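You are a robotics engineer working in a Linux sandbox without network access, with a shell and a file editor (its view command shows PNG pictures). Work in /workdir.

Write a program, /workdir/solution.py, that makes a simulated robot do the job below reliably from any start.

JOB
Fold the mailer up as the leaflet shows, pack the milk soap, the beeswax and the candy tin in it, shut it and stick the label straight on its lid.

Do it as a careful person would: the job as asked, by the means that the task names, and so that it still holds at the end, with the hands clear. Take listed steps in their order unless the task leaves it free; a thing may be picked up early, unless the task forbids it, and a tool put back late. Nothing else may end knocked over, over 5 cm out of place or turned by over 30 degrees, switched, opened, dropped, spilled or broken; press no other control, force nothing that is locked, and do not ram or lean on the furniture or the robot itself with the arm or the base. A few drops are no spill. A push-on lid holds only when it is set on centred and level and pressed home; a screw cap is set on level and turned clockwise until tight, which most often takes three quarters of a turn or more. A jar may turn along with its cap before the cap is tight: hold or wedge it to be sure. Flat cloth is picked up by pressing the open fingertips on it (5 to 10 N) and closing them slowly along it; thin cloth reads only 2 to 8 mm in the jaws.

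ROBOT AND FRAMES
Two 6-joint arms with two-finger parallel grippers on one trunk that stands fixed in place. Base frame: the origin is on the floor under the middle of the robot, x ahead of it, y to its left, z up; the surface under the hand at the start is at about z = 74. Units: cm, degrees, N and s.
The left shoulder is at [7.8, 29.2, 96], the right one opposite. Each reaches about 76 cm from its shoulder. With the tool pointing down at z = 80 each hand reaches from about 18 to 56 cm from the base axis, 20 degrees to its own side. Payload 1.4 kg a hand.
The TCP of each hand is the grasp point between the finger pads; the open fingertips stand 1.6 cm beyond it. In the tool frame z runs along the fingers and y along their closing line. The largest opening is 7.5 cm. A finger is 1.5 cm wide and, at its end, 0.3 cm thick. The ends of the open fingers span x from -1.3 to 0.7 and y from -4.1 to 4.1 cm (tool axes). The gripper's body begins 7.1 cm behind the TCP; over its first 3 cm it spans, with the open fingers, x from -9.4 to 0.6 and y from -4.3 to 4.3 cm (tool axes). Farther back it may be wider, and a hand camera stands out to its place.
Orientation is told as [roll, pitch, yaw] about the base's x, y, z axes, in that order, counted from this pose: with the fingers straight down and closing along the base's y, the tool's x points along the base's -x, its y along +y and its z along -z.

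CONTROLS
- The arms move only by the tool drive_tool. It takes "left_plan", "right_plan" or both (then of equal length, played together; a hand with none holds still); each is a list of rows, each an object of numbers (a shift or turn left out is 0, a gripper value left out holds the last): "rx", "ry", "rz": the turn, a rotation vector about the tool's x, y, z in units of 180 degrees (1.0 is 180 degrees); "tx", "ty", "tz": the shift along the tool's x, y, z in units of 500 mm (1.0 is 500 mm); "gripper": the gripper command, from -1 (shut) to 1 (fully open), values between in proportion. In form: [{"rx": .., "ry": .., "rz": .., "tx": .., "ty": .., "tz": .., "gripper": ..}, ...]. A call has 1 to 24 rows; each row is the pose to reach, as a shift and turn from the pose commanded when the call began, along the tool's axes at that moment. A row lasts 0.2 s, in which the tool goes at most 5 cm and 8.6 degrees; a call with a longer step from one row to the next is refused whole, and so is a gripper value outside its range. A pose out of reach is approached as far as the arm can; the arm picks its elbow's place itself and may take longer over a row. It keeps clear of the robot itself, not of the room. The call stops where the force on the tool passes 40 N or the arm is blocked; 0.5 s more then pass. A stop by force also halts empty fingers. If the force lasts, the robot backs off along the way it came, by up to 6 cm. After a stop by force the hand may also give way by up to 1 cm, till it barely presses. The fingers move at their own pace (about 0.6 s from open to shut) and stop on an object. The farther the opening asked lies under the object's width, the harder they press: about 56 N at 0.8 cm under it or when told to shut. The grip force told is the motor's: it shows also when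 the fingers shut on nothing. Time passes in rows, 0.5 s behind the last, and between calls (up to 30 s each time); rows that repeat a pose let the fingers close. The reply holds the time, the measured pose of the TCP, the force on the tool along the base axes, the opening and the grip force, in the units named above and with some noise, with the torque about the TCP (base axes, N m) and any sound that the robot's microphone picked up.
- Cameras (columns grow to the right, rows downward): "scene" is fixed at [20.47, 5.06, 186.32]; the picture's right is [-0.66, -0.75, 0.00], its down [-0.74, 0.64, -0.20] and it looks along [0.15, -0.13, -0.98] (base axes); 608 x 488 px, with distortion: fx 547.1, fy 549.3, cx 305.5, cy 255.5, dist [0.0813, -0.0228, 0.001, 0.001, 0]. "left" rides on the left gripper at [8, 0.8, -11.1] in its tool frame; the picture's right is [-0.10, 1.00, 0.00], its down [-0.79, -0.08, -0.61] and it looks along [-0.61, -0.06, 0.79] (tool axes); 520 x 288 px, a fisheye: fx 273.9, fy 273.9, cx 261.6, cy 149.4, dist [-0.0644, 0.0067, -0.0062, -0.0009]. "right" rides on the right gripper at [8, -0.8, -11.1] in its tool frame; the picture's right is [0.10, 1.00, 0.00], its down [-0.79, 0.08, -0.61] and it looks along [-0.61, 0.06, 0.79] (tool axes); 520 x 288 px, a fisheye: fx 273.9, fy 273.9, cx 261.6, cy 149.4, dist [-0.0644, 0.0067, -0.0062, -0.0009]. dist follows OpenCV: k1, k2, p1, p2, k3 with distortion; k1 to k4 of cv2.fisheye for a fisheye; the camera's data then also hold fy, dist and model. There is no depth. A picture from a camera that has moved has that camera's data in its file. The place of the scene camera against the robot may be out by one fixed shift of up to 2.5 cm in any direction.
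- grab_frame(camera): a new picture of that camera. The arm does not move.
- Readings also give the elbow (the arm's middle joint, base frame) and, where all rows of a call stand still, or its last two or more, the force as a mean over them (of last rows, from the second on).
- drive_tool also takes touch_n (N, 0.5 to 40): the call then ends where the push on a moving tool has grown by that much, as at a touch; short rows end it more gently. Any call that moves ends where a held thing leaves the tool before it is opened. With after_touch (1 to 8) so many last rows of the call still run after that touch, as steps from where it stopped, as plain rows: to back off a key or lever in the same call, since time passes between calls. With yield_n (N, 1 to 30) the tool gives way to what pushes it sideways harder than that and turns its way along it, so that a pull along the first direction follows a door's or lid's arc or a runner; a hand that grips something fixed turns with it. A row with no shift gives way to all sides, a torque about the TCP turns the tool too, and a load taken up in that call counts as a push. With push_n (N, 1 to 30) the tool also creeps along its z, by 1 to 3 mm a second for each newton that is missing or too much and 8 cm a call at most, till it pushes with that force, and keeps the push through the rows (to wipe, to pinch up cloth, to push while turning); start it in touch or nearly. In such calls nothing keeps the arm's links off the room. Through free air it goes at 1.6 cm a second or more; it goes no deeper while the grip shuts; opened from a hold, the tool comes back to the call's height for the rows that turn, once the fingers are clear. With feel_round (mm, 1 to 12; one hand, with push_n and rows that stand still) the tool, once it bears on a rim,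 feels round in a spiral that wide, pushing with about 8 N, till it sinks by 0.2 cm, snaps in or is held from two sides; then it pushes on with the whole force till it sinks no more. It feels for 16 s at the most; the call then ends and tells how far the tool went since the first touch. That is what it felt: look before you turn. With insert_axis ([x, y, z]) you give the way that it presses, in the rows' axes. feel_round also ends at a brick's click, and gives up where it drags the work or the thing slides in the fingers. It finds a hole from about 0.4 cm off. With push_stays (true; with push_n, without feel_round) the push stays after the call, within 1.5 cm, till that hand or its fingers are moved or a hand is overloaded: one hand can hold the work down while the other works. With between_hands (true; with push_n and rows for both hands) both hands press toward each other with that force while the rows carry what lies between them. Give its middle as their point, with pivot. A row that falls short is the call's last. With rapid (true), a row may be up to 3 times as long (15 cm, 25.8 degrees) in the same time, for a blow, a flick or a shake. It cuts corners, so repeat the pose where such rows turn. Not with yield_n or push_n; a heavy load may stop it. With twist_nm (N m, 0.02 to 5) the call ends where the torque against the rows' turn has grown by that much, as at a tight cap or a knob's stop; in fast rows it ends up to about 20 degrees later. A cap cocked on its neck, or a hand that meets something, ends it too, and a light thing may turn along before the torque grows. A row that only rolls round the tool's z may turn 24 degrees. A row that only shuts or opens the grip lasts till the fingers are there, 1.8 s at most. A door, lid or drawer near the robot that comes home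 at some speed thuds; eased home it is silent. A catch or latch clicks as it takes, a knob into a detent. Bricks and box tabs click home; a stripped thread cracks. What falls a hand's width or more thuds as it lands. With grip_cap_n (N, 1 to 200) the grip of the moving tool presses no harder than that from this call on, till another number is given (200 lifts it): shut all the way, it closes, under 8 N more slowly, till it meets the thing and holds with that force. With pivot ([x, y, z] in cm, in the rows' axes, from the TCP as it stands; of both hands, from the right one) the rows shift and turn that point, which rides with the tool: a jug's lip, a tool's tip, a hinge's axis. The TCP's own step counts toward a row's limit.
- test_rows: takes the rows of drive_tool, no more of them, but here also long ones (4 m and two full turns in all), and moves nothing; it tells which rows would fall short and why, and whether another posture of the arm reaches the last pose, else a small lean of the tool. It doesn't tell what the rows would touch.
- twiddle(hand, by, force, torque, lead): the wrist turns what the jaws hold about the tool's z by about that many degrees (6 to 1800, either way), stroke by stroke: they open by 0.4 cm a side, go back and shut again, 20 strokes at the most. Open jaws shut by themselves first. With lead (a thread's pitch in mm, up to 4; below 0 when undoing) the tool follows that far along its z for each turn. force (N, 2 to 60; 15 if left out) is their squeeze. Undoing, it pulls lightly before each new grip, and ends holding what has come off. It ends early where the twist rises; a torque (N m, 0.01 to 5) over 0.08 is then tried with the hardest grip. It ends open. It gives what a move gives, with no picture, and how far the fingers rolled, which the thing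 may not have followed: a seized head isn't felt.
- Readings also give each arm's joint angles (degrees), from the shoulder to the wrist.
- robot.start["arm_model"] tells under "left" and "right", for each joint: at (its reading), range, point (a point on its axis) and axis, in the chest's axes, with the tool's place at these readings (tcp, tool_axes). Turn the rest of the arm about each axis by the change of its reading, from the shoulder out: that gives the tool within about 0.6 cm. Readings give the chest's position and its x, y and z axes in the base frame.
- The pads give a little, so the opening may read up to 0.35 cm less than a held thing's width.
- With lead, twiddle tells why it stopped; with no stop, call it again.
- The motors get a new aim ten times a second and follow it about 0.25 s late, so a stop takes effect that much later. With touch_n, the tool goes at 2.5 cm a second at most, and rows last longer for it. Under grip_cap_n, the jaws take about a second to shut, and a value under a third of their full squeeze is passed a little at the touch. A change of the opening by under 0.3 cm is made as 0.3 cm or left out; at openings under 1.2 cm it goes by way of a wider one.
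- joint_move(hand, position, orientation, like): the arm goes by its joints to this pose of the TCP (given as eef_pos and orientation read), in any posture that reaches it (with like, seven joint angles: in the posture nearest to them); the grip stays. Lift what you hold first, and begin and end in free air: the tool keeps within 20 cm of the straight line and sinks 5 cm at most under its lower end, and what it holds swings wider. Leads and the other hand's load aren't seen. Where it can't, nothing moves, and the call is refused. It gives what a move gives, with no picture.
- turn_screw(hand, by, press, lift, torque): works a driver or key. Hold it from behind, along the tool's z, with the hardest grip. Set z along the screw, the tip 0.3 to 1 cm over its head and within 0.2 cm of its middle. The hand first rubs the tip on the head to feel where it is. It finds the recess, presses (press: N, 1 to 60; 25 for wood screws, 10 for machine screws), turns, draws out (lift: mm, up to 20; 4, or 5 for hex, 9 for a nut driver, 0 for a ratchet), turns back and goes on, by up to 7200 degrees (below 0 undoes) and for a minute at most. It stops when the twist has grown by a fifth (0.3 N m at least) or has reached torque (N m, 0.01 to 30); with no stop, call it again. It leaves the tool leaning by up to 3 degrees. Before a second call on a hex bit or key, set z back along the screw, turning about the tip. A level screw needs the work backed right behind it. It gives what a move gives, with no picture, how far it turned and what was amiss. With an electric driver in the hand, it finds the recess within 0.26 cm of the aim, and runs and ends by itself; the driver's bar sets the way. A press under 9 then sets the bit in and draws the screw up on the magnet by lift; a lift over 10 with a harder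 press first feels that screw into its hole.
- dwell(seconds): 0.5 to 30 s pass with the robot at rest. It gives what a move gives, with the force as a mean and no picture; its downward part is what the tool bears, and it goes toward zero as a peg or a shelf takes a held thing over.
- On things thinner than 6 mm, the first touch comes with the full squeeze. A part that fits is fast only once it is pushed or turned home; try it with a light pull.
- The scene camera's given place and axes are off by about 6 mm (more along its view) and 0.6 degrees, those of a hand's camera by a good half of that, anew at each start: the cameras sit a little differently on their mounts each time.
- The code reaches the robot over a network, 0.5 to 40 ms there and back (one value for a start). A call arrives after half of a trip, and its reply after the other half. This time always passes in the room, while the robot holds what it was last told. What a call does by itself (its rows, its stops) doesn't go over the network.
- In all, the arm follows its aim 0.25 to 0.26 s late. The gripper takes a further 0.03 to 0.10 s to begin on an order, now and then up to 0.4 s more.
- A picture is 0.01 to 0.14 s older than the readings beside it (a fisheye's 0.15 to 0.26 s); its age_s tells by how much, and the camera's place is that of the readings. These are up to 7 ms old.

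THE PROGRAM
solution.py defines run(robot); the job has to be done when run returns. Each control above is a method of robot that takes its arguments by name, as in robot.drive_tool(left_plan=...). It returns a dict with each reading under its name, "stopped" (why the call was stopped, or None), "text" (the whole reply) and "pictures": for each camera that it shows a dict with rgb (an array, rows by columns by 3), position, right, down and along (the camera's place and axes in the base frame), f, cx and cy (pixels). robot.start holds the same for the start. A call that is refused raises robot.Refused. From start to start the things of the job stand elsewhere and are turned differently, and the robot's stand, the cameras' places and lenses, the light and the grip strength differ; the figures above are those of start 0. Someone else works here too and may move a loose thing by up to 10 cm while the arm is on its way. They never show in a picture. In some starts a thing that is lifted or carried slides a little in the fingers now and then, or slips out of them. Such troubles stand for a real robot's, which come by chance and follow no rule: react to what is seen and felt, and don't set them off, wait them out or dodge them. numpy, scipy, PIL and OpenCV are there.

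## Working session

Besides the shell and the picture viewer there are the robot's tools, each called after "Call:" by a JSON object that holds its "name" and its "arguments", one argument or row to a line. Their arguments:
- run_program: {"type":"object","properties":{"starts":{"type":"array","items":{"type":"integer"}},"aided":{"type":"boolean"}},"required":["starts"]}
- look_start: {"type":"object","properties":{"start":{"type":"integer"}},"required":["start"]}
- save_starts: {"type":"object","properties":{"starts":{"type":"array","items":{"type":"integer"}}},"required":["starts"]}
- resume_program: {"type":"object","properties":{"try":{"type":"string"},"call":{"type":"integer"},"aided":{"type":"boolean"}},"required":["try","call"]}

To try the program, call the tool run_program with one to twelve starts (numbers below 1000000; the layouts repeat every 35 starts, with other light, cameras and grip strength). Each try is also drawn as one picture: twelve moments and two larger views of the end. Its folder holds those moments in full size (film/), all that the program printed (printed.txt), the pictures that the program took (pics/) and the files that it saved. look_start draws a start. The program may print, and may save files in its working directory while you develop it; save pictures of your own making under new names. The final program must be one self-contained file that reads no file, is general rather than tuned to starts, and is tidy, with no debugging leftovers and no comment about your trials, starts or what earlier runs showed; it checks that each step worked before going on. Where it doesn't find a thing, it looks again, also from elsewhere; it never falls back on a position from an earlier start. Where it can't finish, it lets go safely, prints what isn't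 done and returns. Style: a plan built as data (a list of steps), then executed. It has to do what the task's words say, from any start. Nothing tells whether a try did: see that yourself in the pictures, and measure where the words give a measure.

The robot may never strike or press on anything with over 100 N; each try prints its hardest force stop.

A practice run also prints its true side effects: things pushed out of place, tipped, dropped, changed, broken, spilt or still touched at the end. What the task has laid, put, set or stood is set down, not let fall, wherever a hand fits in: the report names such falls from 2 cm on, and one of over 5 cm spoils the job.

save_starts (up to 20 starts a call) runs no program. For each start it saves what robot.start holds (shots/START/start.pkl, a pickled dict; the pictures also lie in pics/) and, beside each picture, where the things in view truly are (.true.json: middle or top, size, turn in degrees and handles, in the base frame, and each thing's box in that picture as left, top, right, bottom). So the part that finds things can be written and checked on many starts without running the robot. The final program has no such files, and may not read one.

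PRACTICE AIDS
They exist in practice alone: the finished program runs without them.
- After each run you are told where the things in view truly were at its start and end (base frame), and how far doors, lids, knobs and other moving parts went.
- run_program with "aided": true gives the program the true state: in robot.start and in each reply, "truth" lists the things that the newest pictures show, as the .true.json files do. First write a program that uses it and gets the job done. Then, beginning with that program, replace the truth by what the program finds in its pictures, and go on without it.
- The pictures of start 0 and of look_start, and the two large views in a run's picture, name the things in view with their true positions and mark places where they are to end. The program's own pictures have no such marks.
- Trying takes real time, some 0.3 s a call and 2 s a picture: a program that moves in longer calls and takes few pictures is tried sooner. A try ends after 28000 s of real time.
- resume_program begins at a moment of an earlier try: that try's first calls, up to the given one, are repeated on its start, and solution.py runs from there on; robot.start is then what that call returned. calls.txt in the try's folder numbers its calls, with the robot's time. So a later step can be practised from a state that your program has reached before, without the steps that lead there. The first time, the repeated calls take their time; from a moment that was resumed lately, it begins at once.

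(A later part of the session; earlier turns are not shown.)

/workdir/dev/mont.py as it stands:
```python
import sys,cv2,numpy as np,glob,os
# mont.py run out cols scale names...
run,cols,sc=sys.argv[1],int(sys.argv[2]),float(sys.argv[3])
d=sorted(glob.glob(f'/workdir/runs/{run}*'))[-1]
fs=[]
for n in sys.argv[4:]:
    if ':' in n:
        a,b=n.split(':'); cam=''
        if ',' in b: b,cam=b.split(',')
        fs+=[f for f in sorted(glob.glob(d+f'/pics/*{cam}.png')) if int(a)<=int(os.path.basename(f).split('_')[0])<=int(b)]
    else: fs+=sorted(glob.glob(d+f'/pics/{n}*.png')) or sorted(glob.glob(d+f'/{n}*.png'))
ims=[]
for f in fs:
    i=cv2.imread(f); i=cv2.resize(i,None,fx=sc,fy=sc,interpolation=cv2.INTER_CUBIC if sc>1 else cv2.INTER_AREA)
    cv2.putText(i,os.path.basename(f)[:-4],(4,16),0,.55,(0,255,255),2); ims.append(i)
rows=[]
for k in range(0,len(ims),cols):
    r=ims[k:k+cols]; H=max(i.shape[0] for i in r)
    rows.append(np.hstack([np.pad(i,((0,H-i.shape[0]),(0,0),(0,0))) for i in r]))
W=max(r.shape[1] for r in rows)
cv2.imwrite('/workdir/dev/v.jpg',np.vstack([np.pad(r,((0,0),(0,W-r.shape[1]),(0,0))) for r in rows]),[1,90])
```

Call:
{"name": "resume_program", "arguments": {
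  "try": "040_start28",
  "call": 208,
  "aided": true
}}

```text
start 28: the program ran to its end; ended at 509 s after 45 calls; force stops 0; side effects: none; picture: runs/042_start28/film.png
truly, at the start (base frame, cm): mailer middle [38.9, -1.3, 74.1], turned -99.0 degrees; milk soap middle [42.3, 24.6, 75.0], turned -20.0 degrees; mailer inside top [39.3, -1.3, 74.3], turned -99.0 degrees; beeswax middle [56.7, 21.8, 74.8], turned -180.0 degrees; candy tin middle [59.3, 37.0, 74.9], turned -98.0 degrees; label middle [55.8, -31.3, 81.5], turned -74.0 degrees; mailer right inner wall middle [35.9, -20.8, 74.1], turned to 0.0 degrees (shut 90.0, open 0.0); mailer right wall top middle [36.5, -17.3, 74.1], turned to 0.0 degrees (shut 90.0, open 0.0); mailer right outer wall middle [37.0, -13.7, 74.1], turned to -0.0 degrees (shut 90.0, open 0.0); label feeder middle [59.4, -30.2, 77.7], turned -74.0 degrees; mailer right front ear middle [28.5, -11.3, 74.1], turned to -0.0 degrees (shut 90.0, open 0.0); mailer right back ear middle [45.8, -14.0, 74.1], turned to 0.0 degrees (shut 90.0, open 0.0)
truly, at the end (base frame, cm): mailer middle [34.1, 1.5, 74.1], turned -104.0 degrees; milk soap middle [35.6, 35.0, 75.0], turned -4.0 degrees; mailer inside top [34.5, 1.4, 74.3], turned -104.0 degrees; candy tin middle [56.4, 37.5, 74.9], turned -68.0 degrees; label middle [55.8, -31.3, 81.5], turned -74.0 degrees; mailer left wall top middle [36.2, 10.2, 80.6], turned to 93.2 degrees (shut 90.0, open 0.0); mailer left lid wing middle [35.6, 9.6, 80.4], turned to 88.6 degrees (shut 90.0, open 0.0); mailer left outer wall middle [36.3, 10.6, 77.4], turned to 89.6 degrees (shut 90.0, open 0.0); mailer right wall top middle [32.0, -7.3, 80.7], turned to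 88.5 degrees (shut 90.0, open 0.0); mailer left inner wall middle [36.1, 9.9, 77.4], turned to 86.2 degrees (shut 90.0, open 0.0); label feeder middle [59.4, -30.2, 77.7], turned -74.0 degrees; mailer right lid wing middle [31.7, -6.4, 80.4], turned to 88.6 degrees (shut 90.0, open 0.0); mailer right outer wall middle [31.9, -7.6, 77.4], turned to 89.6 degrees (shut 90.0, open 0.0); mailer tuck flap middle [26.9, 3.2, 85.6], turned to 0.6 degrees (shut 90.0, open 0.0); mailer right inner wall middle [32.0, -6.9, 77.5], turned to 90.8 degrees (shut 90.0, open 0.0); mailer lid middle [34.5, 1.4, 82.6], turned to 67.7 degrees (shut 90.0, open 0.0)
truly, parts that move: mailer right inner wall turns from 90 (shut) to 0 (open) degrees: 0 at the start, 0 to 90.8 on the way, 90.8 at the end; mailer right wall top turns from 90 (shut) to 0 (open) degrees: 0 at the start, 0 to 88.5 on the way, 88.5 at the end; mailer right outer wall turns from 90 (shut) to 0 (open) degrees: -0 at the start, -0 to 89.6 on the way, 89.6 at the end; mailer right front ear turns from 90 (shut) to 0 (open) degrees: -0 at the start, -0 to 89.5 on the way, 89.5 at the end; mailer right back ear turns from 90 (shut) to 0 (open) degrees: 0 at the start, 0 to 0 on the way, 0 at the end; mailer left wall top turns from 90 (shut) to 0 (open) degrees: 88.3 at the start, 88.3 to 94.2 on the way, 93.2 at the end; mailer left outer wall turns from 90 (shut) to 0 (open) degrees: 89.6 at the start, 89.6 to 90.4 on the way, 89.6 at the end; mailer left inner wall turns from 90 (shut) to 0 (open) degrees: 91 at the start, 86.2 to 91.1 on the way, 86.2 at the end
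.3] err [1.9 0.6 3.2] F [-1. -2.  9.] w 5.1 | M [43.6, 1.9, 74.1] -5.0 t0 back 91 front 90 inL 86 inR 91 lid 47 outL 90 outR 90 topL 94 topR 88 wingL 89 wingR 88
46 112 r at [-1.6  0.8 13.2] err [2.3 0.8 2.6] F [-0.  0.  1.] w 4.48 | M [43.6, 1.9, 74.1] -5.0 t0 back 91 front 90 inL 86 inR 91 lid 46 outL 90 outR 90 topL 94 topR 88 wingL 89 wingR 88
 l at [-3.7  7.1  6.1] err [-0.2  0.2 -0.3] F [-3.  2. 14.] w 0.0 | M [43.6, 1.9, 74.1] -5.0 t0 back 91 front 90 inL 86 inR 91 lid 46 outL 90 outR 90 topL 94 topR 88 wingL 89 wingR 88
| M [43.3, 2.0, 74.1] -4.0 t0 back 91 front 90 inL 86 inR 91 lid 45 outL 90 outR 90 topL 93 topR 88 wingL 88 wingR 88
49 124 r at [-0.8  0.7 12.5] err [2.5 0.7 2.7] F [1. 1. 2.] w 4.17 | M [43.3, 2.0, 74.1] -4.0 t0 back 91 front 90 inL 86 inR 91 lid 44 outL 90 outR 90 topL 93 topR 88 wingL 88 wingR 88
56 124 r at [-0.8  0.8 11.5] err [2.8 0.8 2.8] F [2. 1. 2.] w 4.17 | M [43.3, 2.0, 74.1] -4.0 t0 back 91 front 90 inL 86 inR 91 lid 50 outL 90 outR 90 topL 93 topR 88 wingL 88 wingR 88
62 122 r at [-1.   0.9 10.8] err [2.9 0.9 3. ] F [2. 1. 3.] w 4.17 | M [43.3, 2.0, 74.1] -4.0 t0 back 91 front 90 inL 86 inR 91 lid 55 outL 90 outR 90 topL 93 topR 88 wingL 88 wingR 88
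68 118 r at [-1.3  1.  10.2] err [2.9 1.  3.4] F [2. 0. 3.] w 4.45 | M [43.3, 2.0, 74.1] -4.0 t0 back 91 front 90 inL 86 inR 91 lid 61 outL 90 outR 90 topL 93 topR 88 wingL 88 wingR 88
| M [42.5, 2.2, 74.1] -5.0 t0 back 91 front 90 inL 86 inR 91 lid 70 outL 90 outR 90 topL 93 topR 88 wingL 89 wingR 89
| M [39.9, 0.8, 74.1] -1.0 t0 back 91 front 90 inL 86 inR 91 lid 49 outL 90 outR 90 topL 93 topR 88 wingL 88 wingR 88
| M [34.1, 1.5, 74.1] -14.0 t0 back 91 front 90 inL 86 inR 91 lid 54 outL 90 outR 90 topL 93 topR 88 wingL 88 wingR 88
press r at [-3.8 -0.2  7.2] err [-0.  -0.2  0.4] F [-0. -1. 11.] w 4.98 | M [34.1, 1.5, 74.1] -14.0 t0 back 91 front 90 inL 86 inR 91 lid 88 outL 90 outR 90 topL 93 topR 88 wingL 89 wingR 89
press r at [-3.8 -0.4  7.1] err [ 0.  -0.4  0.3] F [-0. -1. 23.] w 4.96 | M [34.1, 1.5, 74.1] -14.0 t0 back 91 front 90 inL 86 inR 91 lid 88 outL 90 outR 90 topL 93 topR 88 wingL 89 wingR 89
| M [34.1, 1.5, 74.1] -14.0 t0 back 91 front 90 inL 86 inR 91 lid 68 outL 90 outR 90 topL 93 topR 88 wingL 89 wingR 89
| M [34.1, 1.5, 74.1] -14.0 t0 back 91 feR 90 front 90 inL 86 inR 91 lid 68 outL 90 outR 90 topL 93 topR 88 wingL 89 wingR 89
| M [34.1, 1.5, 74.1] -14.0 t0 back 91 feR 90 front 90 inL 86 inR 91 lid 68 outL 90 outR 90 topL 93 topR 88 wingL 89 wingR 89
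```

```bash
cd /workdir; cat runs/042_start28/printed.txt | sed -E 's/ (beL|beR|feL|feR|inL|inR|outL|outR|topL|topR) [0-9-]+//g' | cut -c1-200 | sed -n 9,26p; tail -n +216 runs/042_start28/calls.txt | head -20| tr '\n' ';'; ls runs/042_start28/pics | grep png | tr '\n' ' '; python3 dev/mont.py 042 3 1 0:999,right 0:999,left 260:280,scene
```

```text
 r at [-0.9 -7.8 10.1] err [-0.1 -0.   0. ] F [1. 0. 0.] w 0.22 | M [44.4, 2.4, 74.3] -1.0 t1 lid 27 wingL 95 wingR 95
92 42 l at [-1.3  8.   9.1] err [ 0.1 -0.   0.4] F [ 1. -0.  3.] w 0.22 | M [44.4, 2.4, 74.3] 0.0 t1 front 90 lid 39 wingL 91 wingR 91
 r at [-1.4 -8.1  8.8] err [-0.  -0.   0.1] F [0. 1. 1.] w 0.22 | M [44.4, 2.4, 74.3] 0.0 t1 front 90 lid 39 wingL 91 wingR 91
out r at [-5.6 -7.9  9.7] err [ 0.1  0.1 -0. ] F [ 3.  1. -2.] w 1.4 | M [44.4, 2.4, 74.3] 0.0 t1 front 90 lid 39 wingL 91 wingR 88
over r at [-4.5 -1.8 19. ] err [0.  0.2 0. ] F [3. 1. 1.] w 2.02 | M [44.4, 2.4, 74.3] 0.0 t1 back 91 front 90 lid 39 wingL 91 wingR 88
out l at [-5.7  8.1 10. ] err [0.  0.1 0.3] F [ 1. -0. -2.] w 1.4 | M [44.0, 2.2, 74.2] -2.0 t1 back 91 front 90 lid 37 wingL 87 wingR 88
stop l at [-3.6  7.3  6.1] err [-0.1  0.4 -0.3] F [-5.  2. 17.] w 0.0 | M [43.6, 1.9, 74.1] -5.0 t0 back 91 front 90 lid 36 wingL 88 wingR 87
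46 8 r at [-6.3 -0.1 17.2] err [ 0.  -0.1 -0.1] F [3. 1. 1.] w 5.96 | M [43.6, 1.9, 74.1] -5.0 t0 back 91 front 90 lid 45 tuck 4 wingL 89 wingR 88
46 22 r at [-6.5 -0.1 16.5] err [ 0.4 -0.1  0.3] F [ 0. -0.  3.] w 5.96 | M [43.6, 1.9, 74.1] -5.0 t0 back 91 front 90 lid 46 tuck 9 wingL 89 wingR 88
46 36 r at [-5.8  0.1 16. ] err [1.3 0.1 0.9] F [-1. -2.  4.] w 5.94 | M [43.6, 1.9, 74.1] -5.0 t0 back 91 front 90 lid 46 tuck 10 wingL 89 wingR 88
46 50 r at [-4.6  0.3 15.3] err [2.4 0.3 1.5] F [-0. -2.  4.] w 5.94 | M [43.6, 1.9, 74.1] -5.0 t0 back 91 front 90 lid 46 tuck 7 wingL 89 wingR 88
46 65 r at [-3.9  0.5 14.9] err [2.7 0.5 2.1] F [-0. -2.  4.] w 5.21 | M [43.6, 1.9, 74.1] -5.0 t0 back 91 front 90 lid 46 tuck 4 wingL 89 wingR 88
46 80 r at [-3.1  0.5 14.3] err [2.8 0.5 2.5] F [-3. -3.  6.] w 5.49 | M [43.6, 1.9, 74.1] -5.0 t0 back 91 front 90 lid 47 tuck 2 wingL 89 wingR 88
46 95 r at [-3.1  0.6 14.3] err [1.9 0.6 3.2] F [-1. -2.  9.] w 5.1 | M [43.6, 1.9, 74.1] -5.0 t0 back 91 front 90 lid 47 wingL 89 wingR 88
46 112 r at [-1.6  0.8 13.2] err [2.3 0.8 2.6] F [-0.  0.  1.] w 4.48 | M [43.6, 1.9, 74.1] -5.0 t0 back 91 front 90 lid 46 wingL 89 wingR 88
 l at [-3.7  7.1  6.1] err [-0.2  0.2 -0.3] F [-3.  2. 14.] w 0.0 | M [43.6, 1.9, 74.1] -5.0 t0 back 91 front 90 lid 46 wingL 89 wingR 88
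| M [43.3, 2.0, 74.1] -4.0 t0 back 91 front 90 lid 45 wingL 88 wingR 88
49 124 r at [-0.8  0.7 12.5] err [2.5 0.7 2.7] F [1. 1. 2.] w 4.17 | M [43.3, 2.0, 74.1] -4.0 t0 back 91 front 90 lid 44 wingL 88 wingR 88
216 447.8 s drive_tool;217 449.3 s drive_tool;218 450.8 s drive_tool;219 451.9 s drive_tool;220 453.0 s drive_tool;221 457.6 s drive_tool;222 458.5 s drive_tool;223 459.6 s drive_tool;224 460.7 s drive_tool;225 463.8 s drive_tool;226 467.8 s drive_tool;227 467.8 s grab_frame;228 467.8 s grab_frame;229 469.7 s drive_tool;230 470.8 s drive_tool;231 471.9 s drive_tool;232 473.0 s drive_tool;233 474.1 s drive_tool;234 475.3 s drive_tool;235 476.4 s drive_tool;254_scene.png 257_scene.png 274_left.png 275_scene.png 289_right.png 300_scene.png 
```

View /workdir/dev/v.jpg

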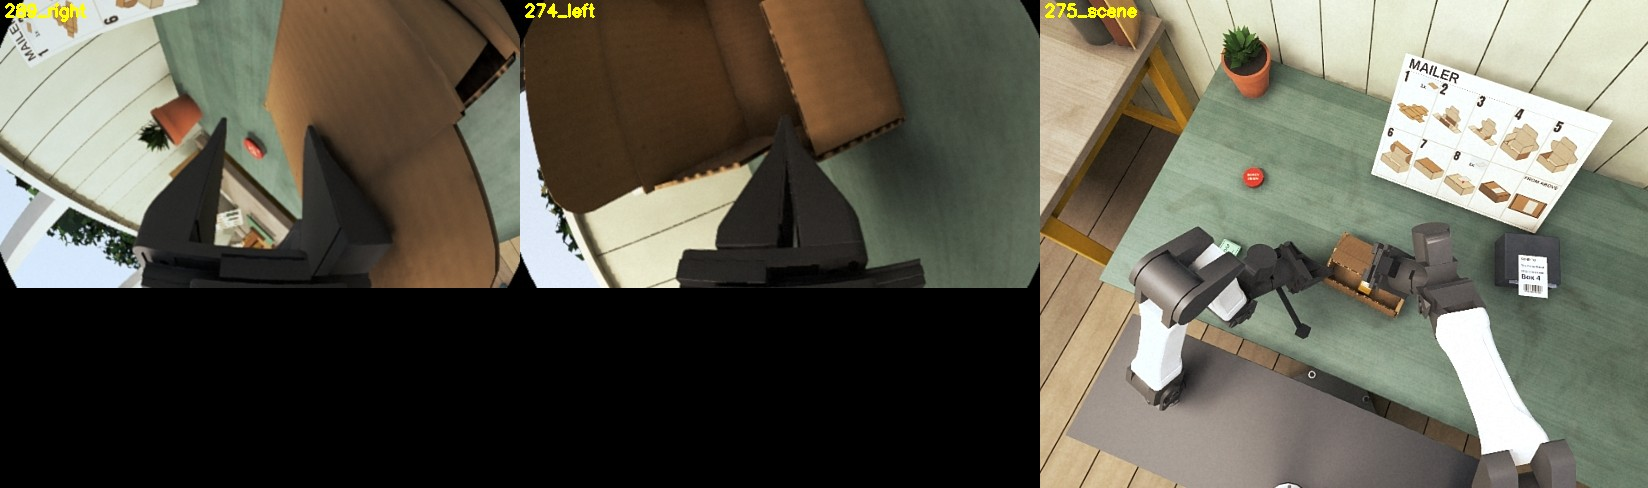

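```bash
cd /workdir; grep -h 'wall \|tuck l' runs/03[0-5]_start28/printed.txt | cut -c1-170 | head -24
```

```text
wall 58 r at [-8.4  3.4  4.2] err [0.2 0.4 0.1] F [-4.  0. -3.] w 3.86 | M [37.9, -1.2, 74.1] 85.0 t0 front 54
tuck l at [-1.2  0.2 19.5] err [-0.1  0.2 -0. ] F [ 3.  3. -1.] w 4.54 | M [37.9, -1.2, 74.1] 86.0 t0 back 102 front 24 lid 10 tuck 3
wall 136 l at [-1.8  0.   7.4] err [-0.6  0.   0. ] F [2. 2. 1.] w 0.0 | M [37.9, -1.2, 74.1] 86.0 t0 back 134 front 24 lid 3
wall 130 r at [-2.2 -0.   4.2] err [ 0.5 -0.  -0.2] F [-2.  0.  3.] w 0.0 | M [37.9, -1.2, 74.1] 86.0 t0 back 67 front 130
wall 100 r at [-0.3 -7.  10.6] err [-0.3  0.9  0. ] F [-2. -1. -0.] w 4.48 | M [39.4, 2.0, 74.1] 1.0 t0 back 67 feR 66 front 70
wall 90 r at [-0.3 -9.2 10.8] err [-0.3  0.5  0.2] F [ 1.  0. -1.] w 2.97 | M [39.4, 2.0, 74.1] 1.0 t0 back 67 feR 66 front 70
wall 100 r at [-0.1 -7.6 10.7] err [-0.1  0.3  0.2] F [-3. -3.  1.] w 4.51 | M [36.2, 11.1, 74.1] 0.0 t0 back 66 beR 94 feR 94 front 68 inR 8 outR 92 topR 9
wall 90 r at [-0.3 -9.5 10.8] err [-0.3  0.2  0.2] F [-2. -2.  2.] w 2.97 | M [36.2, 11.1, 74.1] 0.0 t0 back 66 beR 88 feR 88 front 67 inR 3 outR 87 topR 4
wall 58 r at [-8.4  3.4  4.2] err [0.2 0.4 0.2] F [-4.  1. -3.] w 3.86 | M [37.9, -1.2, 74.1] 85.0 t0 front 55
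tuck l at [-4.6  0.1 18. ] err [-0.2  0.1 -0.1] F [ 3.  3. -0.] w 4.54 | M [37.9, -1.2, 74.1] 85.0 t0 back 112 front 23 lid 9 tuck 3
wall 132 l at [1.7 0.3 4.2] err [-0.7  0.3 -0.2] F [2. 2. 2.] w 0.0 | M [37.9, -1.2, 74.1] 85.0 t0 back 133 front 23
wall 160 l at [-0.5 -0.1  3.1] err [-1.3 -0.1  0.7] F [ 3.  2. 11.] w 0.0 | M [38.2, -3.6, 74.1] 87.0 t0 back 140 beL -6 beR -6 front 23
wall 130 r at [-3.   0.1  4.2] err [-0.4  0.1 -0.2] F [-6.  2.  4.] w 0.0 | M [38.4, -3.1, 74.1] 90.0 t0 back 70 feL -6 feR -6 front 138
wall 160 r at [ 0.3 -0.3  3. ] err [ 1.2 -0.3  0.7] F [-2.  1. 11.] w 0.0 | M [39.1, 1.2, 74.1] 84.0 t0 back 70 feL -8 feR -8 front 140
wall 58 r at [-8.4  3.3  4.2] err [0.2 0.3 0.1] F [-5.  0. -4.] w 3.86 | M [38.0, -1.3, 74.1] 85.0 t0 front 54
tuck l at [-4.6  0.1 18. ] err [-0.2  0.1 -0.1] F [ 3.  1. -1.] w 4.54 | M [38.1, -1.3, 74.1] 85.0 t0 back 113 front 18 lid 9 tuck 3
wall 132 l at [1.7 0.3 4.1] err [-0.7  0.3 -0.2] F [3. 2. 2.] w 0.0 | M [38.1, -1.3, 74.1] 85.0 t0 back 134 front 18
wall 148 l at [1.  0.4 3.3] err [-0.4  0.4 -0. ] F [7. 1. 9.] w 0.0 | M [38.1, -1.3, 74.1] 85.0 t0 back 144 beL -20 beR -20 front 18
wall 130 r at [-2.4  0.   4.2] err [ 0.3  0.  -0.2] F [-3.  2.  3.] w 0.0 | M [38.1, -1.2, 74.1] 85.0 t0 back 83 beL -11 beR -11 front 128
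wall 148 r at [-1.5  0.   3.2] err [-0.   0.  -0.1] F [-7.  2. 11.] w 0.0 | M [38.1, -1.2, 74.1] 85.0 t0 back 83 beL -11 beR -11 feL -17 feR -17 front 143
wall 100 r at [-0.2 -7.7 10.7] err [-0.2  0.3  0.1] F [-2. -2.  0.] w 4.48 | M [38.9, 9.8, 74.1] 1.0 t0 back 70 beL 81 beR 91 feL 88 feR 90 front 86 inR 9 outR 90 topR 10
wall 90 r at [-0.1 -9.4 11.1] err [-0.1  0.4  0.4] F [-2. -1.  1.] w 3.0 | M [38.9, 9.8, 74.1] 1.0 t0 back 70 beL 81 beR 88 feL 88 feR 89 front 86 inR 2 outR 87 topR 3
```

```bash
cd /workdir; ls dev; wc -l dev/*.py
```

```text
cal2.pkl
cal27.pkl
cal28.pkl
calfit.py
calfit2.py
calfit3.py
calfit4.py
cam.py
caps.npy
card.py
chk.py
col.pkl
colchk.py
colfit.py
colfit2.py
colfit3.py
colfit4.py
colfit5.py
dry.py
dry.txt
e1.py
e10.py
e11.py
e12.py
e13.py
e14.py
e15.py
e16.py
e17.py
e18.py
e19.py
e2.py
e20.py
e21.py
e22.py
e23.py
e24.py
e25.py
e26.py
e27.py
e3.py
e4.py
e5.py
e6.py
e7.py
e8.py
e9.py
flat.py
geo.py
geom.py
kfit.py
kin.py
lay.py
leaf.png
lib0.py
lib1.py
lib2.py
lib3.py
log.pkl
m0.jpg
m1.jpg
m2.jpg
mk.sh
mont.py
ops.py
ops2.py
ops3.py
ops4.py
ortho.png
ortho.py
probe.py
prof.py
s28.py
summ.py
t1.py
t2.py
t3.py
t4.py
t5.py
v.jpg
viz.py
    36 dev/calfit.py
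    10 dev/calfit2.py
    31 dev/calfit3.py
    12 dev/calfit4.py
    19 dev/cam.py
    28 dev/card.py
    11 dev/chk.py
    18 dev/colchk.py
    30 dev/colfit.py
    19 dev/colfit2.py
    41 dev/colfit3.py
    42 dev/colfit4.py
    44 dev/colfit5.py
    64 dev/dry.py
    18 dev/e1.py
    15 dev/e10.py
    25 dev/e11.py
    17 dev/e12.py
    16 dev/e13.py
    26 dev/e14.py
    12 dev/e15.py
    12 dev/e16.py
    23 dev/e17.py
    21 dev/e18.py
    10 dev/e19.py
    29 dev/e2.py
    13 dev/e20.py
     3 dev/e21.py
     5 dev/e22.py
    13 dev/e23.py
     7 dev/e24.py
     5 dev/e25.py
     6 dev/e26.py
     3 dev/e27.py
    34 dev/e3.py
    19 dev/e4.py
    14 dev/e5.py
    19 dev/e6.py
    36 dev/e7.py
    22 dev/e8.py
    13 dev/e9.py
    51 dev/flat.py
    17 dev/geo.py
    19 dev/geom.py
    10 dev/kfit.py
    27 dev/kin.py
     9 dev/lay.py
    53 dev/lib0.py
    92 dev/lib1.py
   104 dev/lib2.py
   120 dev/lib3.py
    21 dev/mont.py
    27 dev/ops.py
    65 dev/ops2.py
    34 dev/ops3.py
    71 dev/ops4.py
    13 dev/ortho.py
    34 dev/probe.py
    18 dev/prof.py
     4 dev/s28.py
    10 dev/summ.py
     7 dev/t1.py
    12 dev/t2.py
    22 dev/t3.py
     9 dev/t4.py
    14 dev/t5.py
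    18 dev/viz.py
  1722 total
```

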